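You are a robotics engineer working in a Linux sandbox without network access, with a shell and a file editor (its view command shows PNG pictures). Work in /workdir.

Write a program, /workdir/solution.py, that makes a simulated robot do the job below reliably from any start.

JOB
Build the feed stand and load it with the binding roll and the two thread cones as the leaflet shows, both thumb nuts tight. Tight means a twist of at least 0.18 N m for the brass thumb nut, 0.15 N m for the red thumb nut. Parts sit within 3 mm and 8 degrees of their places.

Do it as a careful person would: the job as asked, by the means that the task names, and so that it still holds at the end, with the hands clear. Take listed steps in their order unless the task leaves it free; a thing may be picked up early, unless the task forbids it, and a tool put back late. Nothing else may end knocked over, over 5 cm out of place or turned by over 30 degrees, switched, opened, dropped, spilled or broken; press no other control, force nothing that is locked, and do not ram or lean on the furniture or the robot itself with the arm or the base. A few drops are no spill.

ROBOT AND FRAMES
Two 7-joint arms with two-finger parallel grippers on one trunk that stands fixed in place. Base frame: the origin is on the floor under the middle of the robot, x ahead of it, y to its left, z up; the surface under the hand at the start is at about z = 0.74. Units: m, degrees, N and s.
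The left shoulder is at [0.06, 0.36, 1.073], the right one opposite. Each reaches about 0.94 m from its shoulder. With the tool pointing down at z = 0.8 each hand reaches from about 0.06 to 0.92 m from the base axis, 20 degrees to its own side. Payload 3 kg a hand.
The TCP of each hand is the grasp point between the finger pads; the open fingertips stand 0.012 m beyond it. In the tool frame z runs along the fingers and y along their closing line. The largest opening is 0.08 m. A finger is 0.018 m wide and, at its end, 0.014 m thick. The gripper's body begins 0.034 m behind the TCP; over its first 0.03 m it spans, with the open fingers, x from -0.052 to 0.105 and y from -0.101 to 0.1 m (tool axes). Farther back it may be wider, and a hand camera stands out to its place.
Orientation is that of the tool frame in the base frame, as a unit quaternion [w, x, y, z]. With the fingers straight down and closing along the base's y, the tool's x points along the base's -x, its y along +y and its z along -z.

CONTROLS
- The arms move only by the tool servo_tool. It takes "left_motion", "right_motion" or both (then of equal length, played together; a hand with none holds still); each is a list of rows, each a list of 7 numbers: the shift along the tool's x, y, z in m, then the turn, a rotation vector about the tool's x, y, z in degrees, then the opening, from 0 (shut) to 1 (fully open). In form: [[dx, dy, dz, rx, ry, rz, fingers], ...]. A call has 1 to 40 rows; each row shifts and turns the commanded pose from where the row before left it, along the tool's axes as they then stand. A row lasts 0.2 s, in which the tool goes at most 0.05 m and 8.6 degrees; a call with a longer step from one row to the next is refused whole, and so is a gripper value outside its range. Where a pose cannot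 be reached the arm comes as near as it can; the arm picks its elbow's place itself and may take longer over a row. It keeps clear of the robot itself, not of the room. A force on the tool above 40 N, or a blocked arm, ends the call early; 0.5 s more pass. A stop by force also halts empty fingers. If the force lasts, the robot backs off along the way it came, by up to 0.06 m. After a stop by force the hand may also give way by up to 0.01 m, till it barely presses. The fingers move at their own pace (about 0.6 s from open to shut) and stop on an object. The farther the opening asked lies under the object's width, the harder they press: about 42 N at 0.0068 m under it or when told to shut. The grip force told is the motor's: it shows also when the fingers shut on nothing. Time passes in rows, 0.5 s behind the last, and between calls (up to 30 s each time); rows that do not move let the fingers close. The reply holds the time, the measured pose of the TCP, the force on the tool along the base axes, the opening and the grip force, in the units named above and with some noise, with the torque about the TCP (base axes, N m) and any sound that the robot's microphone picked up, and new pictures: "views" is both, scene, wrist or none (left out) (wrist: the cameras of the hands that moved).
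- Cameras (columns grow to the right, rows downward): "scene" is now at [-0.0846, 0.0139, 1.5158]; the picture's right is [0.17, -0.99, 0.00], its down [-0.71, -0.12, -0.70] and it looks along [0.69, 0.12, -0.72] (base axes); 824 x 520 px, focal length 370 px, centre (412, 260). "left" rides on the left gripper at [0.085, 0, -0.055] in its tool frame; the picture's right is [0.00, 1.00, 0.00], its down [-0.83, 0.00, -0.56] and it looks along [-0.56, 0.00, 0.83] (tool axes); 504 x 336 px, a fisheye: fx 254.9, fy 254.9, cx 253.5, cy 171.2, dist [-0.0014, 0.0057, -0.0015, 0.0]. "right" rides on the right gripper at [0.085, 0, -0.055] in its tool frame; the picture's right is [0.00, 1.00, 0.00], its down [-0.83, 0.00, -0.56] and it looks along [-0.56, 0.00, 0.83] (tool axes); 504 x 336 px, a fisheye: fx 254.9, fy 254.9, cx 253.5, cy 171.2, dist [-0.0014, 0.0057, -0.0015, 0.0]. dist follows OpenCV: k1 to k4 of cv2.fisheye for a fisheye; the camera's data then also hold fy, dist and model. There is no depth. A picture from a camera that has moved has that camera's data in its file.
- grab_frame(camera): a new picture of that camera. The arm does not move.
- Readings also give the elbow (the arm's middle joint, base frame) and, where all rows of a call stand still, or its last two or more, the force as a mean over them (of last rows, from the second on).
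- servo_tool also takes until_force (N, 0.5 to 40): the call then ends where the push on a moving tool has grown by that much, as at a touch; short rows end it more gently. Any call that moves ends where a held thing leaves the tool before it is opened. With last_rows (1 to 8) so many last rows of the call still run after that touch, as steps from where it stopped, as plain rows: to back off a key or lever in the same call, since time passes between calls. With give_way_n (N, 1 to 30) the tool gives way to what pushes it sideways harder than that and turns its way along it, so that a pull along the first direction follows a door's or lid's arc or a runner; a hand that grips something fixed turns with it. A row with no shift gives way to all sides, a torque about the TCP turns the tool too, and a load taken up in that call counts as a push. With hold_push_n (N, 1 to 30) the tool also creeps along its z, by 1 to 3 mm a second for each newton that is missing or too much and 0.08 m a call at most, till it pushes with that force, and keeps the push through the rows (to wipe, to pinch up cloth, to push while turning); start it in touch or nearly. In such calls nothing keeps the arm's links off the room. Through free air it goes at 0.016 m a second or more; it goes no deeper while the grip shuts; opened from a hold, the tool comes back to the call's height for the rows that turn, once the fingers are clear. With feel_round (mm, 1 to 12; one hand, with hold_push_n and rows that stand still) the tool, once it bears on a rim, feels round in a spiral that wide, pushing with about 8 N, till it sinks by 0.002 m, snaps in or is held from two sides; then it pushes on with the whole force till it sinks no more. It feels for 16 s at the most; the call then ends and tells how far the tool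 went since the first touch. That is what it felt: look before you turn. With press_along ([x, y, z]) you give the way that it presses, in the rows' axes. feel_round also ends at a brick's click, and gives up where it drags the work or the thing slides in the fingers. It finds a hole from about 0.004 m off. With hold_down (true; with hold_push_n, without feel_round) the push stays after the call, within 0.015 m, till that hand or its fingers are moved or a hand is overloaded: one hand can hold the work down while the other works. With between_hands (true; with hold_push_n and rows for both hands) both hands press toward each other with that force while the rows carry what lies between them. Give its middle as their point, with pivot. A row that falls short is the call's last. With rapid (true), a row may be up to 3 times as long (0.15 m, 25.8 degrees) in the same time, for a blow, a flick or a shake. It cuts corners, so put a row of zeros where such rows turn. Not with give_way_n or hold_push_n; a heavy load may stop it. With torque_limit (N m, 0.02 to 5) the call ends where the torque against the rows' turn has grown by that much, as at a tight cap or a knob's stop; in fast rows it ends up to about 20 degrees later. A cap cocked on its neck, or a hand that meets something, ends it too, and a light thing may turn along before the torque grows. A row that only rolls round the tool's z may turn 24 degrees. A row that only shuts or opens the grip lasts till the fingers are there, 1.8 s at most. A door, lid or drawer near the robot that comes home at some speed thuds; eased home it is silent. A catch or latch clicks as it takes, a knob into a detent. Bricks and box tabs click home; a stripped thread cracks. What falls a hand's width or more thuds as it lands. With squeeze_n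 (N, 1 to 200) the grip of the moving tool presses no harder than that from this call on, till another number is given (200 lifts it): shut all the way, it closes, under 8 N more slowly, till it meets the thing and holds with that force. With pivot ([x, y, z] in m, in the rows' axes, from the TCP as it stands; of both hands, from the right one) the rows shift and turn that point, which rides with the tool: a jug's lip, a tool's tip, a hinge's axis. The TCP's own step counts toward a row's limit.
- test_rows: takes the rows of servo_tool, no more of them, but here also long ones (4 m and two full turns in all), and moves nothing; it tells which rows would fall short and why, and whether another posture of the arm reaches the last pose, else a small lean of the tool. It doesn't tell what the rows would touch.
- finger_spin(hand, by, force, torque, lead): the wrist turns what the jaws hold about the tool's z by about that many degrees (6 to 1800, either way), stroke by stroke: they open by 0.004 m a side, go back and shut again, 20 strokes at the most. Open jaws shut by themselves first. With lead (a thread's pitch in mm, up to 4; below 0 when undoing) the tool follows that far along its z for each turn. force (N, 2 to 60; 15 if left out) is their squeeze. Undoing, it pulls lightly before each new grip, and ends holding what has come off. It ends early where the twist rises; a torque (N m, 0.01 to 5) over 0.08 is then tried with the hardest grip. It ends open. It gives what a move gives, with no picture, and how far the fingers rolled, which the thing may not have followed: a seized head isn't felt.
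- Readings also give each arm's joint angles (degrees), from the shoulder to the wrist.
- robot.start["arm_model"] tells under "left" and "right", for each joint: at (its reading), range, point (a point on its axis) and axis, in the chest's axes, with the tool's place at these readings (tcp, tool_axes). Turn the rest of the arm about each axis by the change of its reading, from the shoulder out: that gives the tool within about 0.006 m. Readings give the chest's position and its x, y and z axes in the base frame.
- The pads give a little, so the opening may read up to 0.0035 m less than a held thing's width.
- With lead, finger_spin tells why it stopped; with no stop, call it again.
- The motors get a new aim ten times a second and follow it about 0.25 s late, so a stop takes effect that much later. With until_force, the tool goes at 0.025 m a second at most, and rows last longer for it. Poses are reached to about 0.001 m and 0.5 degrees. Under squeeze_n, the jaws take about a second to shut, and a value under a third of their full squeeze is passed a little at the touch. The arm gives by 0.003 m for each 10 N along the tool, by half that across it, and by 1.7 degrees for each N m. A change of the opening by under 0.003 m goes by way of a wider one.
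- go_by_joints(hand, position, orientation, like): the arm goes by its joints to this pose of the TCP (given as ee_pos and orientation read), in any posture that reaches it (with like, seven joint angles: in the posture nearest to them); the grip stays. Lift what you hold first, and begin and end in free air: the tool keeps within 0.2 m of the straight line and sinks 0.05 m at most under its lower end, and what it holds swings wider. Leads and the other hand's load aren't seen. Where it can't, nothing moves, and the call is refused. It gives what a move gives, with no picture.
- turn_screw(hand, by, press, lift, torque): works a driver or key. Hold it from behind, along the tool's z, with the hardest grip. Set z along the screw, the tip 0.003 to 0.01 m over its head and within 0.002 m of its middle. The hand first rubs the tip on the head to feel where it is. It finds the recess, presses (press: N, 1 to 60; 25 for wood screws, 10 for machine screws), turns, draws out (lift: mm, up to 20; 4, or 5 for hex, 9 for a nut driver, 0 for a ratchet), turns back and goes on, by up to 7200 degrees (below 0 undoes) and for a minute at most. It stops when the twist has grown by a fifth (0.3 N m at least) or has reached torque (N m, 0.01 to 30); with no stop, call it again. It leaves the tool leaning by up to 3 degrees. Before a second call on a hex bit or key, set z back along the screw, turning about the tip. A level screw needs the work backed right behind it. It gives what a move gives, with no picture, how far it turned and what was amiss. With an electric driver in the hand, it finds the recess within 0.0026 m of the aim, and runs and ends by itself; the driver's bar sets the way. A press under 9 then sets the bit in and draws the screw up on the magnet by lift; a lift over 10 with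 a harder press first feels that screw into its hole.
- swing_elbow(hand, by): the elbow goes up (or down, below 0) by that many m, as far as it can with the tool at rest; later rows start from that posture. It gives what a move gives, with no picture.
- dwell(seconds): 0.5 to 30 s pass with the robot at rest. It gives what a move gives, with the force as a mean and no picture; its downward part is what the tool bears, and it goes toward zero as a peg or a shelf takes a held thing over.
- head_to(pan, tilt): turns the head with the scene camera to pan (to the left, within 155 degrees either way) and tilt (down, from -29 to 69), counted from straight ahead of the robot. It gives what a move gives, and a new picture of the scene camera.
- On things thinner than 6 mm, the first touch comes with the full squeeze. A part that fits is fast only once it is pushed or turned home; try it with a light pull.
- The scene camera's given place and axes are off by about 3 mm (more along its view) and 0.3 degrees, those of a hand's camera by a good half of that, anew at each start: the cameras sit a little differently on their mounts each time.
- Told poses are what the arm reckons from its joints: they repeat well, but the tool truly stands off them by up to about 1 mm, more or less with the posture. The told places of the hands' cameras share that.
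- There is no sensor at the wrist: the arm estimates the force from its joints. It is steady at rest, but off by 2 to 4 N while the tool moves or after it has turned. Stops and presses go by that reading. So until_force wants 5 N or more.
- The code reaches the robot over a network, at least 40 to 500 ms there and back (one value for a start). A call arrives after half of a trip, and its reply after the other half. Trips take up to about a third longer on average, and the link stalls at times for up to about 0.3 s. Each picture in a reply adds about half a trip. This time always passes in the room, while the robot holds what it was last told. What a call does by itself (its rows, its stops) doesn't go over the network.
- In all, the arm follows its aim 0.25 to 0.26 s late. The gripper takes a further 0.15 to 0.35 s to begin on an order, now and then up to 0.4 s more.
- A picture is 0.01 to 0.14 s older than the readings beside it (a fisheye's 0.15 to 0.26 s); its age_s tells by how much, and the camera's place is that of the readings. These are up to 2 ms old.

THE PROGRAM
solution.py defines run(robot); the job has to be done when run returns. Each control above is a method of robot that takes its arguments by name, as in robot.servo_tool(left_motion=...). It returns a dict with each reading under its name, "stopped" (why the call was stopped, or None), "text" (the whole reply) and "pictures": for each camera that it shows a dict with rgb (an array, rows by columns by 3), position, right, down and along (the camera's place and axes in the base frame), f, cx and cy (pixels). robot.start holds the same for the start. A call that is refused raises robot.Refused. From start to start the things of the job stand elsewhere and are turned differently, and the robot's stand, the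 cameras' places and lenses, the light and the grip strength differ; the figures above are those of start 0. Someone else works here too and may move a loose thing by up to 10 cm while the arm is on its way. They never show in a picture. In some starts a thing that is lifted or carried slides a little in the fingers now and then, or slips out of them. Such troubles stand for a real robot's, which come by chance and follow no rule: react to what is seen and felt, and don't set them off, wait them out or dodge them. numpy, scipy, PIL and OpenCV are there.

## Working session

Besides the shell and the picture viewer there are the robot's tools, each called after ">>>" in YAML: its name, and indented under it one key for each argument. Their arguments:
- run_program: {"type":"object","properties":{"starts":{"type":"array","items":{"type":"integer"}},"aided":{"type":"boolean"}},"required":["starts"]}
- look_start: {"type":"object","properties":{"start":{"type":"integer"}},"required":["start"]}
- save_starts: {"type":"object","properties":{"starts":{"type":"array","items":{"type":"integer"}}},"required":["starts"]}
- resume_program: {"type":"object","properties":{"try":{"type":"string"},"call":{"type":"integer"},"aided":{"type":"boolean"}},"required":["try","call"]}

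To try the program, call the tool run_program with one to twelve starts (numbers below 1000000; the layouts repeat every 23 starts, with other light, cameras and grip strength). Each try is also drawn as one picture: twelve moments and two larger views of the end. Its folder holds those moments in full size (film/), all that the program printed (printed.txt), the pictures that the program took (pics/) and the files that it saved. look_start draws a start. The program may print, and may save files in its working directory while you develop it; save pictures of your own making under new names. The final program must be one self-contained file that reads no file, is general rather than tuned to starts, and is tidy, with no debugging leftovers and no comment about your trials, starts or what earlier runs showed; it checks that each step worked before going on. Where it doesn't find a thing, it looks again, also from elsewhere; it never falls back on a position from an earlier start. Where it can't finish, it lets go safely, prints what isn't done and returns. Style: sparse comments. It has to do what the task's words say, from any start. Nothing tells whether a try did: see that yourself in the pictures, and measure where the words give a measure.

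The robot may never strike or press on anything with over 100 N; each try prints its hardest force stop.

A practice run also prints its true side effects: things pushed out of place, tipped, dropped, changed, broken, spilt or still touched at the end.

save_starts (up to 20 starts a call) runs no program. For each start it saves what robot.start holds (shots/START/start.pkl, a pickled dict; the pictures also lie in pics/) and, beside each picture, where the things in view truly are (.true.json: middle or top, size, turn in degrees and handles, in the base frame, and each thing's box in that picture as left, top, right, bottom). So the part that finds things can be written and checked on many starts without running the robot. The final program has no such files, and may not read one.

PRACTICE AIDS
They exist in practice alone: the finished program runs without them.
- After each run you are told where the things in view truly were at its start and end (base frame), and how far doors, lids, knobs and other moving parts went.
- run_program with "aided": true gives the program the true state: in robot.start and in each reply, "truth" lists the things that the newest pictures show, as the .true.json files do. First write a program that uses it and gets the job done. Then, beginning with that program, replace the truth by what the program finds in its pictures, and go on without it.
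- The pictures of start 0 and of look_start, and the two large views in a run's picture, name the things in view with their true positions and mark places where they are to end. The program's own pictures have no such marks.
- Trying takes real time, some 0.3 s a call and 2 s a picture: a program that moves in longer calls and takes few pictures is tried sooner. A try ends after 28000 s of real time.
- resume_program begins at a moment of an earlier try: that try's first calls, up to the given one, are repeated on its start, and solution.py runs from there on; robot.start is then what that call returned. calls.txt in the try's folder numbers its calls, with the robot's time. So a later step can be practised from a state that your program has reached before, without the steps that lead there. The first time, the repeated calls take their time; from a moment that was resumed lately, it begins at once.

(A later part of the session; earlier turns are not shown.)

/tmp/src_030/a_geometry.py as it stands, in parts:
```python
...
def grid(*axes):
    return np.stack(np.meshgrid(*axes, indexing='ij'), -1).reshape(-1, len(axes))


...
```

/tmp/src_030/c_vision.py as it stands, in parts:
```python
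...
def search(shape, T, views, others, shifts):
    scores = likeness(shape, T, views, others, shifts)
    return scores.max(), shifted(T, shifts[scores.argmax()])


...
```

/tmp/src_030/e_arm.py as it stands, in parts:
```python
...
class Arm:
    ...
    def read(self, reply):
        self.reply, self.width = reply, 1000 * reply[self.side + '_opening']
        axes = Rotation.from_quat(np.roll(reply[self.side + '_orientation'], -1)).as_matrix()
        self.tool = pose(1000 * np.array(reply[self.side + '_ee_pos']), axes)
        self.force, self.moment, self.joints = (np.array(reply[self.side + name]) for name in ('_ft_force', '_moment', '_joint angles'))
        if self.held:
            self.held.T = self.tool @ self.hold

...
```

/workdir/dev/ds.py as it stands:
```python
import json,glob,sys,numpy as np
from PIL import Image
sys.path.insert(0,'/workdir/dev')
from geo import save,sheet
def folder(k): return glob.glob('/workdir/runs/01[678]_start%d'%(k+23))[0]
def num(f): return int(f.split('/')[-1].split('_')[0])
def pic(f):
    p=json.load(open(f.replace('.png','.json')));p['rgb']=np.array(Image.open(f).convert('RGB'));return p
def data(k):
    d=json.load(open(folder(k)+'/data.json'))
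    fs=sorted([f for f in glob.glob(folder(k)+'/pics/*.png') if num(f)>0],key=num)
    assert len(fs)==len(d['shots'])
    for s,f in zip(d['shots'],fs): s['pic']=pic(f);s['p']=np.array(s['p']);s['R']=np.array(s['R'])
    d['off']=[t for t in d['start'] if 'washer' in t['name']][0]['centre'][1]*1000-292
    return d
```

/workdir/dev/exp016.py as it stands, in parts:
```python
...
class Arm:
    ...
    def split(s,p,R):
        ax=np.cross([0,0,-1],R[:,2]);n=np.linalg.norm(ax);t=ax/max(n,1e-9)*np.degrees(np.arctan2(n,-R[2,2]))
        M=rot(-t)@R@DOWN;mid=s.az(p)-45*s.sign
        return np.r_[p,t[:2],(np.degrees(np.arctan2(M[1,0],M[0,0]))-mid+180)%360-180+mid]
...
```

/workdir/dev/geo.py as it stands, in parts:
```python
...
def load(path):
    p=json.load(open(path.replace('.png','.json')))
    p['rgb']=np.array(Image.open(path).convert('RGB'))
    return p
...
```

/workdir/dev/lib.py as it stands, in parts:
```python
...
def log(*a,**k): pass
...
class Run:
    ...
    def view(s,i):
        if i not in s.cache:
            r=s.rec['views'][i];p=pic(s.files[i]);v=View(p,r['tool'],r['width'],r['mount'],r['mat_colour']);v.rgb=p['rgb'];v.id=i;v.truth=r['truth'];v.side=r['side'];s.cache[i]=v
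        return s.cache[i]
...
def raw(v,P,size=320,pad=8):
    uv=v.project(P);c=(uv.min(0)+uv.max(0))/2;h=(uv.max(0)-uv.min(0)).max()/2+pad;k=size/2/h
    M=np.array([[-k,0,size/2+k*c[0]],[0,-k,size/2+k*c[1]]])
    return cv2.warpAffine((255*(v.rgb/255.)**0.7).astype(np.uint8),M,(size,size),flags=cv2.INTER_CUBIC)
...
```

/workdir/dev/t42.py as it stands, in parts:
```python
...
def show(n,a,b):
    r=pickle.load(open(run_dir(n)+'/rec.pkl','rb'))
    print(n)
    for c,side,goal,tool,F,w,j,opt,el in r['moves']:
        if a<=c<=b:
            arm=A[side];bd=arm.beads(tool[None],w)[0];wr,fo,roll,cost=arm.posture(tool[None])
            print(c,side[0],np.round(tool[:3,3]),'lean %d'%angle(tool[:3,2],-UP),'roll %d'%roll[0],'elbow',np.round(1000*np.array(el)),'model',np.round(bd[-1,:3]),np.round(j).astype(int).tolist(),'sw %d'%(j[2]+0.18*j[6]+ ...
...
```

```bash
cd /workdir; cp solution.py /tmp/solution_032.py; cp -r src /tmp/src_032; for s in 1 5 6 9 21; do echo == $s; awk '/FORCED DROP spring/{f=1} f{print} /SKIPPED spring/{f=0}' runs/031_start$s/log.txt | cut -c1-170 | head -24; done
```

```text
== 1
 133   326 FORCED DROP spring [679.5, 220.1, 887.9]
 133   326 TROUBLE dropped
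 138   339 found spring 0.85 [672.7, 242.9, 752.9] t0 False
 138   339 PLAN spring brass nut left cost 4.7 pitch 9 from [653.0, 267.0, 752.0] to [655.0, -180.0, 752.0]
 140   350   inspect brass nut [0.4, 0.6, 0.0] [-0.1, 0.0, 0.0] score 0.87 share 0.10 
 141   354   inspect brass nut [0.1, -0.2, -0.1] [-0.1, -0.0, 0.0] score 0.89 share 0.11 
 144   358   grip w 31.1 (31.0) F [1.0, -0.2, -2.0] 18.7
 146   366   hold firm [0.2, 0.1, -0.3] [-0.0, 0.2, -0.0] slid [0.4, 0.1, -0.4] [-0.0, 0.9, -0.0] [0.14, 0.14]  
 148   370   touch left 2.1 F [0.1, 0.4, 2.0] z 771.2 stop
 151   374   inspect brass nut [0.1, -0.2, -0.3] [0.0, 0.0, -0.0] score 0.82 share 0.12 
 151   374 PLAN spring spring left cost 1.6 pitch 0 from [673.0, 243.0, 753.0] 
 152   381   inspect spring [-0.3, 1.1, 0.3] [-0.0, -0.0, 0.0] score 0.81 share 0.22 TRUE-est [0.6, -0.0, -1.2] tilt 180
 153   385   inspect spring [-0.1, 0.3, 16.1] [177.5, 0.1, 1.9] score 0.88 share 0.22 TRUE-est [0.5, 0.1, -1.3] tilt 180
 153   385 PLAN spring none
 153   385 TROUBLE there is no way to take the spring
 158   402 found spring 0.57 [672.5, 243.1, 752.9] t0 False
 164   423 found spring 0.55 [673.1, 239.2, 750.9] t0 False
 164   423 PLAN spring none
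 164   423 TROUBLE there is no way to take the spring
 169   442 found spring 0.57 [672.8, 243.1, 753.2] t0 False
 174   462 found spring 0.58 [618.4, 8.5, 761.3] t62 False
 174   462 PLAN spring spring right cost 20.2 pitch 117 from [618.0, 9.0, 761.0] to [568.0, 94.0, 760.0]
 176   499   inspect spring [1.4, -4.6, 0.2] [-0.5, 5.9, 0.7] score 0.64 share 0.09 TRUE-est [45.7, 240.0, -4.4] tilt 180
 176   499 PLAN spring spring right cost 22.8 pitch 123 from [620.0, 4.0, 761.0] to [568.0, 94.0, 760.0]
== 5
 132   370 FORCED DROP spring [681.1, 210.2, 891.0]
 132   370 TROUBLE dropped
 135   377   host base [-0.1, -0.1, -0.1] [-0.0, -0.0, -0.0] share 0.80 at [695.3, 59.6, 751.6] t0.1
 135   377   onpost spring [0.1, -0.1, 4.6] t0.1 score 0.48 share 0.37 TRUE-est [40.1, 122.3, -66.1] tilt 90
 138   389 found spring 0.67 [735.2, 282.9, 751.8] t0 False
 138   389 PLAN spring none
 138   389 TROUBLE there is no way to take the spring
 143   410 found spring 0.38 [734.4, 280.6, 751.6] t0 False
 148   432 found spring 0.51 [922.6, -189.3, 747.4] t89 False
 155   459 found spring 0.36 [734.0, 280.3, 751.9] t0 False
 161   488 found spring 0.35 [734.2, 280.7, 752.1] t0 False
 167   517 found spring 0.35 [734.2, 280.7, 752.1] t0 False
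 167   517 PLAN spring spring left cost 3.0 pitch 0 from [734.0, 281.0, 752.0] 
 169   528   inspect spring [-6.4, 4.6, 7.1] [40.1, 72.0, -47.4] score 0.68 share 0.11 TRUE-est [3.0, 3.3, -1.6] tilt 90
 169   528 PLAN spring spring left cost 19.1 pitch 77 from [728.0, 285.0, 759.0] to [566.0, 360.0, 760.0]
 170   557   inspect spring [0.4, 5.0, 0.7] [7.3, 8.5, 27.0] score 0.77 share 0.07 TRUE-est [-0.0, -4.2, -0.8] tilt 90
 170   557 PLAN spring none
 170   557 TROUBLE there is no way to take the spring
 175   579 found spring 0.31 [733.4, 284.9, 751.7] t0 False
 180   602 found spring 0.34 [734.5, 281.1, 752.4] t0 False
 186   624 found spring 0.34 [734.5, 281.1, 752.4] t0 False
 192   653 found spring 0.35 [734.4, 281.1, 752.0] t0 False
 198   682 found spring 0.35 [734.4, 281.1, 752.0] t0 False
 198   682 PLAN spring spring left cost 3.4 pitch 0 from [734.0, 281.0, 752.0] 
== 6
 130   332 FORCED DROP spring [669.5, 207.1, 879.4]
 130   332 TROUBLE dropped
 135   346 found spring 0.8 [669.0, 206.7, 752.5] t0 False
 135   346 PLAN spring spring left cost 0.9 pitch 0 from [669.0, 207.0, 753.0] 
 136   350   inspect spring [-0.1, 0.8, 0.1] [-0.0, -0.0, -0.0] score 0.82 share 0.26 TRUE-est [0.1, -0.5, -0.7] tilt 0
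 137   354   inspect spring [0.1, 0.1, 16.5] [177.7, 0.1, 2.5] score 0.89 share 0.20 TRUE-est [-0.2, -0.3, -1.1] tilt 0
 137   354 PLAN spring none
 137   354 TROUBLE there is no way to take the spring
 142   373 found spring 0.49 [668.9, 206.9, 752.8] t0 False
 146   388 found spring 0.47 [668.9, 206.8, 752.7] t0 False
 146   388 PLAN spring spring left cost 0.8 pitch 0 from [669.0, 207.0, 753.0] 
 147   398   inspect spring [-0.7, 0.8, 16.5] [-179.1, 0.0, -2.2] score 0.85 share 0.26 TRUE-est [0.6, -0.8, -1.1] tilt 0
 147   398 PLAN spring none
 147   398 TROUBLE there is no way to take the spring
 152   413 found spring 0.45 [669.0, 207.2, 752.8] t0 False
 156   427 found spring 0.49 [668.8, 207.1, 752.9] t0 False
 156   427 PLAN spring spring left cost 0.7 pitch 0 from [669.0, 207.0, 753.0] 
 158   437   inspect spring [0.3, 0.2, 15.1] [179.0, -0.0, 3.5] score 0.79 share 0.25 TRUE-est [-0.4, -0.1, -0.0] tilt 0
 158   437 PLAN spring none
 158   437 TROUBLE there is no way to take the spring
 163   452 found spring 0.61 [618.8, -40.2, 759.5] t78 False
 163   452 PLAN spring none
 163   452 TROUBLE there is no way to take the spring
 165   462 SKIPPED spring
== 9
 167   467 FORCED DROP spring [689.4, 178.5, 897.9]
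 167   467 TROUBLE dropped
 170   474   host base [0.0, 0.1, -0.0] [-0.0, 0.0, -0.0] share 0.75 at [695.4, 59.9, 751.6] t0.1
 170   474   onpost spring [-0.0, 0.1, 4.4] t0.1 score 0.47 share 0.32 TRUE-est [-26.0, -0.1, -17.9] tilt 180
 173   485 found spring 0.48 [618.8, 26.7, 771.5] t89 False
 179   506 found spring 0.6 [619.4, -31.1, 772.1] t89 False
 179   506 PLAN spring spring left cost 7.0 pitch 61 from [619.0, -31.0, 772.0] 
 180   517   inspect spring [-10.2, -0.4, -0.4] [7.3, -36.9, -21.9] score 0.64 share 0.05 TRUE-est [53.4, 191.4, 30.4] tilt 180
 180   517 PLAN spring spring right cost 3.1 pitch 25 from [609.0, -32.0, 772.0] 
 183   528   inspect spring [24.2, 3.4, -12.4] [34.4, -0.9, -176.4] score 0.54 share -0.06 TRUE-est [43.4, 188.3, 45.6] tilt 180
 183   528 PLAN spring none
 183   528 TROUBLE there is no way to take the spring
 188   547 found spring 0.59 [627.9, 30.3, 751.2] t0 False
 188   547 PLAN spring none
 188   547 TROUBLE there is no way to take the spring
 195   570 found spring 0.61 [624.4, 3.9, 751.6] t25 False
 195   570 PLAN spring none
 195   570 TROUBLE there is no way to take the spring
 201   592 found spring 0.3 [626.1, 6.8, 754.5] t19 False
 206   614 found spring 0.32 [630.1, 3.8, 750.6] t0 False
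 212   638 found spring 0.34 [629.4, 3.5, 751.1] t0 False
 218   665 found spring 0.3 [629.1, 3.5, 751.5] t0 False
 224   690 found spring 0.33 [625.8, 8.8, 756.0] t30 False
 224   690 PLAN spring none
== 21
 136   349 FORCED DROP spring [653.0, 321.7, 862.7]
 136   349 TROUBLE dropped
 141   363 found spring 0.0
 146   387 found spring 0.0
 154   415 found spring 0.0
 160   448 found spring 0.59 [629.7, 30.3, 749.9] t0 False
 160   448 PLAN spring none
 160   448 TROUBLE there is no way to take the spring
 165   466 found spring 0.62 [652.6, 319.8, 752.1] t0 False
 165   466 PLAN spring spring left cost 2.2 pitch 0 from [653.0, 320.0, 752.0] 
 166   473   inspect spring [4.6, 1.2, 0.7] [3.0, 5.9, -89.7] score 0.77 share 0.13 TRUE-est [-4.4, 1.8, 8.2] tilt 0
 166   473 PLAN spring spring left cost 3.6 pitch 0 from [657.0, 321.0, 753.0] 
 167   479   inspect spring [-4.8, 0.0, 23.0] [127.1, -126.5, -10.8] score 0.82 share 0.13 TRUE-est [0.6, 0.5, 1.3] tilt 0
 167   479 PLAN spring spring left cost 8.6 pitch 135 from [652.0, 321.0, 776.0] FETCH
 168   488   inspect spring [0.7, -0.1, -0.2] [-0.1, -0.5, -0.0] score 0.72 share 0.21 TRUE-est [-0.1, 0.7, 1.5] tilt 0
 169   492   inspect spring [0.1, 0.3, -0.2] [0.2, -2.4, -0.0] score 0.83 share 0.19 TRUE-est [-0.6, 0.3, 1.7] tilt 0
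 172   498   grip w 15.7 (16.0) F [0.3, 0.5, -0.5] 10.6
 181   521 found spring 0.73 [626.7, 379.8, 752.0] t0 False
 181   521 PLAN spring spring left cost 1.0 pitch 0 from [627.0, 380.0, 752.0] 
 183   528   inspect spring [-1.0, -0.4, 16.2] [-178.4, 0.1, -3.0] score 0.72 share 0.21 TRUE-est [-0.0, 1.3, -0.2] tilt 0
 183   528 PLAN spring none
 183   528 TROUBLE there is no way to take the spring
 188   543 found spring 0.44 [627.0, 379.3, 751.8] t0 False
 195   566 found spring 0.43 [626.9, 379.6, 752.1] t0 False
```

```bash
cd /workdir; show(){ echo == $1 $2; awk -v n="$2" '$0~"FORCED DROP "n{f=1} f{print} $0~"SKIPPED "n{f=0}' runs/031_start$1/log.txt | cut -c1-165 | head -$3; }; show 5 plate 22; show 9 pad 16; show 16 pad 16; show 11 holder 45; show 16 guide 14; show 1 mast 24
```

```text
== 5 plate
 292   981 FORCED DROP plate [696.5, 0.6, 900.5]
 292   981 TROUBLE dropped
 296   992   host base [-0.6, 0.5, 0.1] [0.0, -0.0, 0.1] share 0.80 at [695.0, 60.6, 752.1] t0.1
 296   992   host pin [-0.1, -0.3, -0.0] [0.2, -0.1, 0.0] share 0.75 at [676.7, 37.8, 764.1] t0.4
 296   992   onpost plate [-0.3, 0.1, 42.1] t0.4 score 0.20 share 0.06 TRUE-est [20.7, -36.9, -60.2] tilt 0
 299  1004 found plate 0.71 [697.4, 1.7, 762.5] t5 False
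 304  1030 found plate 0.74 [697.4, 1.5, 762.4] t0 False
 304  1030 PLAN plate plate right cost 1.9 pitch 9 from [836.0, -168.0, 761.0] 
 306  1039   inspect plate [-0.4, 0.1, -0.4] [-0.0, -0.1, 0.0] score 0.69 share 0.16 TRUE-est [-0.2, -0.1, 0.7] tilt 0
 307  1043   inspect plate [-0.0, -0.5, 0.7] [-0.2, -0.0, 0.1] score 0.69 share 0.14 TRUE-est [-0.1, 0.4, 0.0] tilt 0
 310  1049   grip w 58.8 (60.0) F [0.0, -1.9, 0.3] 17.8
 312  1057   hold firm [-0.3, 0.1, -0.3] [0.0, 0.3, -0.0] slid [-0.4, 0.1, -0.2] [0.0, 0.4, -0.0] [0.09, 0.09]  TRUE-est [0.5, 0.9, 0.4] tilt 0
 312  1057   host base [0.2, -0.8, -0.6] [0.0, -0.0, 0.1] share 0.59 at [695.2, 59.8, 751.5] t0.0
 312  1057   host pin [0.8, 1.1, -0.0] [-0.8, 0.6, -0.0] share 0.47 at [676.9, 36.9, 763.4] t0.9
 314  1060   AIM plate true miss [0.33, 0.59] tool [-0.01, -0.67] believed [-0.09, 1.12] tilt 1
 315  1063   entry left 0.9 F [1.3, -1.0, 1.1] z 849.7 
 317  1067   down left 0.5 F [-0.3, 2.0, 0.1] z 814.8 
 320  1072   onpost plate [-0.2, -0.0, -0.4] t0.9 score 0.58 share 0.50 TRUE-est [0.2, 0.8, 1.0] tilt 0
 320  1072 PLAN plate none
 320  1072 TROUBLE there is no way to take the plate
 327  1098 found plate 0.43 [697.3, 2.0, 762.9] t0 False
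 332  1122 found plate 0.46 [697.3, 2.0, 763.5] t0 False
== 9 pad
 355  1038 FORCED DROP pad [689.1, 2.1, 898.7]
 355  1038 TROUBLE dropped
 359  1047   host base [-0.1, -0.0, 0.1] [0.0, -0.0, 0.1] share 0.71 at [695.0, 60.2, 751.7] t0.1
 359  1047   host pin [0.1, 0.5, 0.0] [-0.4, 0.1, 0.0] share 0.76 at [676.7, 37.1, 763.2] t0.6
 359  1047   onpost pad [0.1, 0.0, 2.1] t0.6 score 0.11 share 0.13 TRUE-est [14.1, -38.4, -5.4] tilt 44
 362  1058 found pad 0.98 [689.6, 1.6, 781.8] t43 False
 362  1058 PLAN pad pad right cost 0.8 pitch 0 from [746.0, -256.0, 761.0] 
 364  1068   inspect pad [1.0, 0.1, -0.1] [0.0, -0.0, -0.0] score 0.91 share 0.27 TRUE-est [0.1, 0.3, 0.1] tilt 0
 364  1068 gone red nut
 368  1081 found red nut 0.93 [881.5, -346.6, 751.1] t0 False
 368  1081 PLAN pad pad right cost 0.8 pitch 0 from [747.0, -256.0, 761.0] 
 371  1091   inspect pad [-0.2, -0.3, -0.4] [0.0, -0.1, -0.0] score 0.90 share 0.26 TRUE-est [0.3, 0.5, 0.6] tilt 0
 371  1091 gone red nut
 374  1101 found red nut 0.93 [881.4, -346.6, 751.5] t0 False
 374  1101 PLAN pad pad right cost 0.8 pitch 0 from [747.0, -257.0, 760.0] 
 375  1109   inspect pad [0.2, -0.1, -0.1] [-0.0, -0.1, -0.0] score 0.92 share 0.26 TRUE-est [0.1, 0.6, 0.7] tilt 0
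== 16 pad
 345   808 FORCED DROP pad [687.6, 54.2, 899.2]
 345   808 TROUBLE dropped
 349   817   host base [-0.2, -0.0, 0.4] [-0.0, 0.0, 0.0] share 0.80 at [694.3, 110.7, 752.2] t0.1
 349   817   host pin [0.4, -0.5, 0.0] [0.3, 0.3, 0.0] share 0.82 at [676.0, 88.0, 763.5] t0.3
 349   817   onpost pad [0.2, -0.1, 53.7] t0.3 score 0.11 share 0.09 TRUE-est [12.7, -38.8, -57.4] tilt 45
 352   828 found pad 1.0 [687.7, 52.3, 781.6] t44 False
 352   828 PLAN pad pad right cost 0.8 pitch 0 from [747.0, -206.0, 760.0] 
 354   838   inspect pad [0.4, 0.2, 0.0] [0.0, -0.1, -0.0] score 0.94 share 0.31 TRUE-est [-0.1, -0.4, 0.4] tilt 0
 355   841   inspect pad [0.0, -0.1, 0.3] [0.0, -0.0, -0.0] score 0.96 share 0.28 TRUE-est [-0.2, -0.2, 0.2] tilt 0
 358   846   grip w 50.6 (50.6) F [0.1, 0.2, 0.8] 11.5
 360   852   hold firm [-0.4, 0.3, 0.3] [0.1, 0.5, 0.0] slid [-1.5, 0.3, 1.2] [0.2, -0.5, -0.0] [0.2, 0.22]  TRUE-est [-0.2, 0.6, -0.7] tilt 0
 360   852   host base [0.2, 0.1, -0.4] [0.0, 0.0, -0.1] share 0.84 at [694.4, 110.9, 751.8] t0.1
 360   852   host pin [-0.1, -0.2, -0.0] [0.2, -0.1, -0.0] share 0.84 at [676.2, 88.2, 763.2] t0.4
 362   854   AIM pad true miss [-0.67, 0.73] tool [-0.72, 0.67] believed [-0.55, 0.09] tilt 1
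 363   857   entry left 0.9 F [-0.4, -1.1, 0.6] z 850.3 
 365   860   down left 0.5 F [0.4, 0.0, -1.2] z 816.3 
== 11 holder
 433   983 FORCED DROP holder [608.8, 27.6, 882.6]
 433   983 TROUBLE dropped
 438   996 found holder 0.87 [589.6, 27.4, 768.9] t95 False
 438   996 PLAN holder holder right cost 1.4 pitch 9 from [869.0, -426.0, 740.0] 
 440  1017   inspect holder [0.1, 0.3, -0.0] [0.0, -0.1, -0.0] score 0.85 share 0.27 TRUE-est [0.4, -0.1, -0.5] tilt 0
 441  1022   inspect holder [0.3, 0.2, -0.3] [0.1, -0.1, 0.0] score 0.75 share 0.20 TRUE-est [0.2, -0.3, -0.3] tilt 0
 444  1027   grip w 29.5 (29.0) F [0.7, -0.5, -1.5] 20.3
 446  1034   hold firm [-0.2, 0.2, 0.4] [-0.1, -0.3, 0.0] slid [-0.7, 0.2, 0.6] [-0.2, -0.7, 0.0] [0.1, 0.11]  TRUE-est [-0.2, -0.5, 0.2] tilt 0
 446  1034   host base [-0.4, 0.0, 0.1] [0.0, -0.0, 0.0] share 0.83 at [694.1, 61.0, 752.0] t0.1
 446  1034   host pin [-0.1, 0.4, -0.0] [-0.3, -0.1, 0.0] share 0.71 at [675.7, 38.0, 763.5] t0.5
 448  1035   AIM holder true miss [-0.59, 0.69] tool [0.58, 0.69] believed [0.05, 0.32] tilt 0
 449  1038   entry left 0.5 F [-0.3, -1.1, 0.3] z 874.7 
 451  1042   down left 1.2 F [-0.6, 0.8, 2.2] z 825.7 
 454  1046   onpost holder [0.1, -0.3, -0.7] t0.2 score 0.75 share 0.54 TRUE-est [0.1, 0.0, 0.9] tilt 0
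 454  1046 PLAN holder holder right cost 17.0 pitch 77 from [590.0, 27.0, 769.0] to [655.0, -197.0, 769.0]
 455  1065   inspect holder [-0.2, 0.8, 0.0] [0.0, 0.1, -0.2] score 0.98 share 0.18 TRUE-est [0.8, -0.2, 0.1] tilt 96
 456  1068   inspect holder [-0.4, -0.3, 0.9] [0.0, -0.9, -0.0] score 0.79 share 0.12 TRUE-est [1.2, 0.0, -0.4] tilt 96
 459  1074   grip w 32.7 (29.0) F [-2.4, 1.5, 1.5] 20.4
 461  1081   hold firm [-0.4, 0.0, -0.8] [-0.0, 0.3, 0.0] slid [-0.9, 0.2, -0.7] [-0.0, 3.1, 0.0] [0.01, 0.03]  TRUE-est [-0.8, -0.2, -0.2] tilt 96
 463  1085   touch left 2.2 F [-0.9, 0.1, 0.6] z 774.2 stop
 466  1089   inspect holder [-0.2, 1.6, -1.0] [-0.8, 0.3, -0.7] score 1.00 share 0.24 TRUE-est [0.1, -0.6, 1.1] tilt 96
 466  1089 PLAN holder holder right cost 15.3 pitch 61 from [655.0, -196.0, 768.0] to [655.0, -197.0, 769.0]
 467  1106   inspect holder [-1.0, -0.9, -0.3] [0.1, -0.1, -0.0] score 0.79 share 0.18 TRUE-est [1.1, 0.2, 1.4] tilt 96
 468  1109   inspect holder [0.6, 0.2, 0.4] [0.8, -0.6, -0.4] score 0.86 share 0.17 TRUE-est [0.4, 0.1, 0.7] tilt 96
 471  1115   grip w 30.4 (29.0) F [2.0, 0.9, 2.3] 20.0
 473  1118   hold firm [-0.3, 0.2, -0.4] [-0.0, 0.2, 0.0] slid [-0.1, 0.2, -0.7] [-0.1, 0.4, 0.1] [0.09, 0.09]  TRUE-est [-0.2, -0.5, 0.4] tilt 96
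 475  1121   touch left 1.8 F [-1.8, -0.4, 3.0] z 773.4 
 478  1126   inspect holder [-3.1, 2.2, -3.5] [-5.4, -8.4, -0.0] score 0.95 share 0.25 TRUE-est [-0.1, -1.1, 3.4] tilt 96
 478  1126 PLAN holder holder right cost 15.4 pitch 61 from [652.0, -195.0, 766.0] to [655.0, -197.0, 769.0]
 479  1140   inspect holder [-1.1, -0.8, 0.6] [0.4, -0.1, 0.4] score 0.78 share 0.18 TRUE-est [1.1, -0.5, 2.7] tilt 96
 480  1144   inspect holder [1.0, 0.0, 1.1] [0.9, -0.6, -0.3] score 0.88 share 0.17 TRUE-est [-0.0, -0.5, 1.1] tilt 96
 483  1149   grip w 32.5 (29.0) F [1.3, 0.7, -2.3] 20.1
 485  1152   hold firm [-0.3, 0.0, -0.4] [0.0, -0.0, -0.0] slid [5.4, 0.2, -6.1] [0.0, -0.9, -0.0] [0.0, 0.06]  TRUE-est [-0.1, -0.5, 1.4] tilt 98
 487  1156   touch left 1.2 F [0.0, -0.5, 2.6] z 773.7 
 490  1160   inspect holder [-0.6, 0.4, -1.7] [-0.3, 0.1, -0.3] score 1.00 share 0.27 TRUE-est [0.7, -0.5, 1.6] tilt 96
 490  1160 PLAN holder holder right cost 15.2 pitch 61 from [654.0, -197.0, 768.0] to [655.0, -197.0, 769.0]
 491  1175   inspect holder [-1.0, -0.3, 0.4] [-0.8, 0.3, -0.8] score 0.78 share 0.16 TRUE-est [1.5, -0.0, 1.5] tilt 96
 492  1178   inspect holder [0.8, 0.1, 0.3] [1.5, -0.9, -0.1] score 0.85 share 0.16 TRUE-est [0.6, -0.2, 0.6] tilt 96
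 495  1184   grip w 30.8 (29.0) F [-0.4, 0.4, 0.1] 21.2
 497  1187   hold firm [-0.3, 0.2, -0.4] [-0.0, 0.2, 0.0] slid [0.2, 0.1, -1.2] [0.0, 1.6, -0.1] [0.06, 0.06]  TRUE-est [-0.8, -1.0, 1.4] tilt 97
 499  1190   touch left 1.1 F [-1.3, 0.2, 3.9] z 773.2 
 502  1194   inspect holder [-1.2, 1.3, -2.1] [-0.1, 0.4, 1.5] score 0.96 share 0.29 TRUE-est [-0.3, -0.7, 2.0] tilt 96
 502  1194 PLAN holder holder right cost 15.4 pitch 61 from [654.0, -196.0, 767.0] to [655.0, -197.0, 769.0]
 503  1209   inspect holder [-0.7, -0.7, -0.3] [-0.4, 0.3, 0.3] score 0.75 share 0.15 TRUE-est [0.5, 0.0, 2.4] tilt 96
 504  1212   inspect holder [0.5, 0.5, 1.4] [1.3, -0.8, -0.7] score 0.89 share 0.16 TRUE-est [-0.2, -0.4, 0.5] tilt 96
== 16 guide
 526  1373 FORCED DROP guide [759.7, 71.7, 982.8]
 526  1373 TROUBLE dropped
 529  1382   host base [-0.0, -0.1, 0.4] [-0.0, 0.0, 0.0] share 0.80 at [693.5, 110.9, 752.2] t0.2
 529  1382   host mast [1.0, 0.3, 0.0] [-0.1, 0.3, 0.3] share 0.72 at [739.1, 40.1, 763.1] t0.8
 529  1382   onpost guide [0.3, 0.0, 17.5] t0.8 score 0.10 share 0.08 
 532  1393 found guide 0.77 [756.3, 77.2, 765.6] t4 False
 532  1393 PLAN guide none
 532  1393 TROUBLE there is no way to take the guide
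 535  1403   host base [0.2, 0.1, 0.0] [0.0, -0.0, -0.1] share 0.84 at [693.8, 111.0, 752.2] t0.2
 535  1403   host mast [0.8, 0.1, 0.0] [-0.0, 0.3, 0.2] share 0.86 at [739.2, 40.1, 763.1] t1.0
 535  1403   onpost guide [0.4, -0.1, 17.5] t1.0 score 0.10 share 0.09 
 538  1414 found guide 0.44 [756.5, 77.2, 765.8] t5 False
 544  1442 found guide 0.45 [756.4, 77.1, 765.2] t5 False
 552  1482 found guide 0.48 [756.5, 77.1, 765.6] t5 False
== 1 mast
 472  1336 FORCED DROP mast [741.2, -11.7, 1017.7]
 472  1336 TROUBLE dropped
 475  1340   host base [-0.5, 0.3, 0.1] [-0.0, -0.0, 0.0] share 0.72 at [695.1, 60.3, 751.8] t0.1
 475  1340   onpost mast [0.0, -0.3, 41.0] t0.2 score 0.29 share 0.30 
 478  1351 streak 0.04168556119257803 []
 478  1351 found mast 0.0
 484  1373 streak 0.04600481663352202 []
 484  1373 found mast 0.0
 491  1394 streak 0.04424358721839917 []
 491  1394 found mast 0.0
 497  1417 streak 0.05112817842291934 []
 497  1417 found mast 0.0
 503  1441 streak 0.043332310677836175 []
 503  1441 found mast 0.0
 503  1441 TROUBLE the mast is not to be found
 505  1446 SKIPPED mast
```

```bash
cd /workdir/dev; cat > t90.py <<'E'
from lib import *
import sys
items=[('031_5',296,(697,1,768)),('031_9',359,(690,2,782)),('031_16',529,(735,77,770)),('031_1',475,(741,-15,850)),('031_9',170,(669,160,807)),('031_16',349,(688,52,782))]
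out=[]
for n,c,p in items:
    r=Run(n);ids=[i for i in sorted(r.files) if i>=c][:3]
    row=[]
    for i in ids[:2]:
        v=r.view(i);P=np.array(p)+grid([-70,70],[-70,70],[-20,20 if n!='031_1' else 110])
        row.append(raw(v,P,330,0))
    out.append(np.vstack(row))
cv2.imwrite('/workdir/pics/show.png',np.vstack([np.hstack(out[:3]),np.hstack(out[3:])])[...,::-1])
E
python t90.py 2>&1 | head; cat show.py | head -30
```

```text
"""show.py run call[,call..] [kind] : overlays of the fits made at these calls"""
from lib import *
r=Run(sys.argv[1]);calls=[int(c) for c in sys.argv[2].split(',')];ims=[]
for f in r.fits:
    if f['call'] in calls and (len(sys.argv)<4 or f['kind'] in sys.argv[3]):
        v=r.view(f['views'][-1]);sh=look_of(f);box=apply(f['T'],sh.edges[:,:3])
        if f['name']=='base': box=box[np.linalg.norm(box-v.tool[:3,3],axis=1)<160]
        ims+=[raw(v,box,400),overlay(v,[(sh,f['T'])],f['others'],400,box)]
sheet('show',ims,4)
```

View /workdir/pics/show.png

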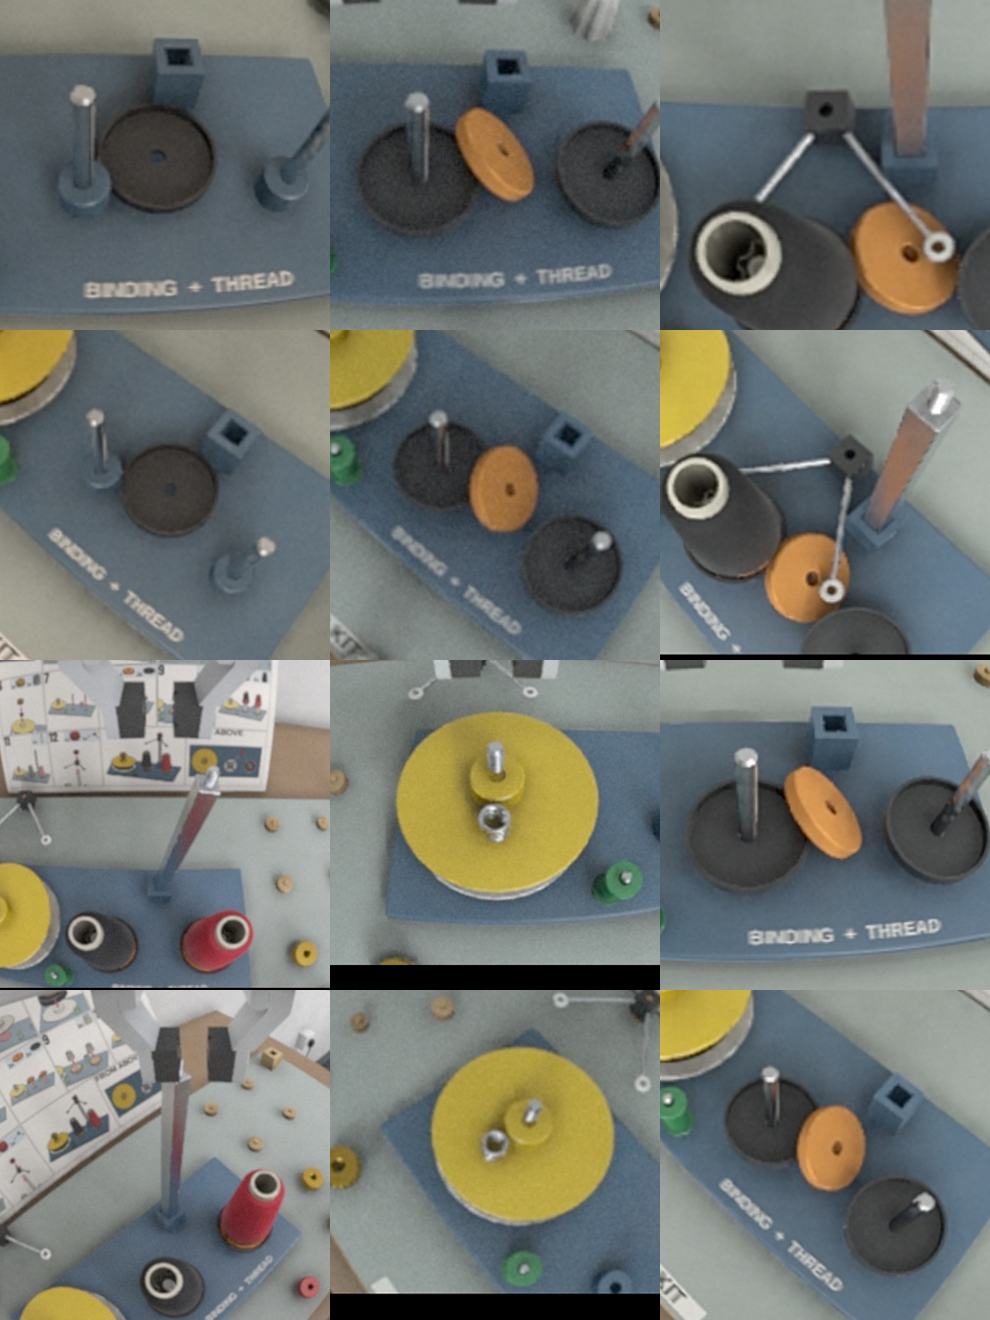

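```bash
cd /workdir/dev; cat > t91.py <<'E'
from lib import *
import re
for d in sorted(glob.glob('/workdir/runs/0[23]*')):
    if not os.path.exists(d+'/log.txt') or not os.path.exists(d+'/rec.pkl'): continue
    L=open(d+'/log.txt').read().split('\n');rec=pickle.load(open(d+'/rec.pkl','rb'))
    M={m[0]:m for m in rec['moves']}
    for k,l in enumerate(L):
        if 'TROUBLE' in l and 'slipped' in l:
            c=int(l.split()[0]);g=[x for x in L[:k] if ' grip w' in x][-1];gc=int(g.split()[0])
            name=re.search('the (.*) slipped',l).group(1)
            f=[x for x in L[k:] if 'found '+name in x][:1]
            try: print(d[-11:],name,'calls after grip',c-gc,'t',int(l.split()[1])-int(g.split()[1]),'from',np.round(M[gc][3][:3,3]),'at',np.round(M[c][3][:3,3]),f[0][11:80] if f else '')
            except Exception as e: print(d,name,e)
E
python t91.py 2>&1 | head -50
```

```text
023_start16 white flange calls after grip 1 t 2 from [811. 535. 768.] at [811. 536. 813.] found white flange 0.87 [811.1, 538.6, 750.3] t0 False
/023_start2 white flange calls after grip 2 t 4 from [841. 459. 772.] at [829. 434. 894.] found white flange 0.84 [843.7, 464.4, 750.0] t9 False
/023_start3 white flange calls after grip 1 t 2 from [838. 509. 770.] at [839. 508. 816.] found white flange 0.76 [838.8, 509.5, 753.0] t0 False
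/023_start3 white flange calls after grip 1 t 2 from [839. 509. 772.] at [839. 509. 816.] found white flange 0.77 [838.9, 509.7, 753.0] t0 False
024_start18 washer calls after grip 2 t 4 from [720. 292. 769.] at [695. 162. 895.] found washer 1.09 [719.6, 292.8, 760.4] t0 False
024_start21 roll calls after grip 1 t 2 from [815. 329. 777.] at [815. 330. 822.] found roll 0.87 [821.8, 313.6, 751.6] t0 False
024_start21 pad calls after grip 2 t 4 from [ 747. -256.  770.] at [ 725. -194.  874.] found pad 0.96 [742.8, -240.2, 759.7] t0 False
/024_start4 washer calls after grip 1 t 3 from [720. 342. 770.] at [720. 343. 814.] found washer 1.13 [720.1, 342.8, 760.7] t0 False
/024_start4 black cone calls after grip 1 t 2 from [ 660. -358.  819.] at [ 660. -358.  864.] found black cone 0.91 [660.8, -358.3, 738.8] t0 False
/024_start4 mast calls after grip 1 t 1 from [ 845. -287.  910.] at [ 846. -287.  956.] found mast 0.65 [845.2, -287.2, 752.8] t0 False
/024_start4 mast calls after grip 1 t 1 from [ 845. -287.  911.] at [ 845. -287.  955.] found mast 0.68 [844.6, -288.4, 753.0] t0 False
/024_start4 mast calls after grip 2 t 4 from [ 844. -288.  911.] at [ 772.  -56. 1016.] found mast 0.58 [547.9, 67.8, 758.0] t89 False
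027_start56 white flange calls after grip 2 t 7 from [831. 461. 770.] at [724. 184. 904.] found white flange 0.89 [730.3, 189.1, 763.8] t0 False
027_start56 black cone calls after grip 2 t 5 from [ 674. -423.  832.] at [673. -37. 976.] found black cone 0.94 [672.2, -208.8, 751.1] t0 False
027_start60 brass nut calls after grip 1 t 2 from [816. 370. 768.] at [816. 370. 813.] found brass nut 0.97 [815.9, 369.2, 751.2] t0 False
027_start62 holder calls after grip 1 t 3 from [ 630. -326.  785.] at [ 629. -326.  830.] found holder 0.91 [675.1, -290.6, 751.3] t0 False
027_start62 mast calls after grip 2 t 4 from [ 845. -287.  910.] at [ 767.  -49. 1014.] found mast 0.82 [806.9, -184.4, 759.0] t90 False
027_start66 pin calls after grip 1 t 2 from [ 594. -205.  822.] at [ 593. -205.  867.] found pin 0.49 [592.6, -205.8, 751.3] t0 False
027_start66 guide calls after grip 1 t 2 from [861. 131. 784.] at [861. 131. 829.] found guide 0.96 [862.9, 131.7, 762.5] t0 False
030_start18 mast calls after grip 2 t 5 from [ 845. -338.  908.] at [ 618.   -7. 1029.] found mast 0.67 [787.7, -133.5, 770.0] t89 False
030_start18 holder calls after grip 1 t 3 from [ 808. -222.  771.] at [ 809. -222.  816.] found holder 0.95 [799.2, -224.9, 768.0] t95 False
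/030_start2 black cone calls after grip 1 t 2 from [ 564. -149.  833.] at [ 563. -149.  877.] found black cone 0.91 [563.2, -149.8, 750.8] t0 False
/030_start3 roll calls after grip 1 t 2 from [807. 382. 777.] at [806. 382. 822.] found roll 0.88 [808.2, 416.4, 752.2] t0 False
/030_start3 spring calls after grip 2 t 4 from [653. 372. 774.] at [695. 209. 900.] found spring 0.9 [562.0, 176.5, 743.1] t53 False
/030_start3 brass nut calls after grip 1 t 2 from [536. 391. 765.] at [507. 392. 800.] found brass nut 0.0
031_start21 washer calls after grip 2 t 5 from [721. 291. 769.] at [702. 195. 885.] found washer 1.07 [714.8, 261.9, 754.7] t0 False
031_start21 holder calls after grip 2 t 5 from [556. -47. 785.] at [677.  40. 931.] found holder 0.77 [629.3, 4.3, 763.2] t0 False
```

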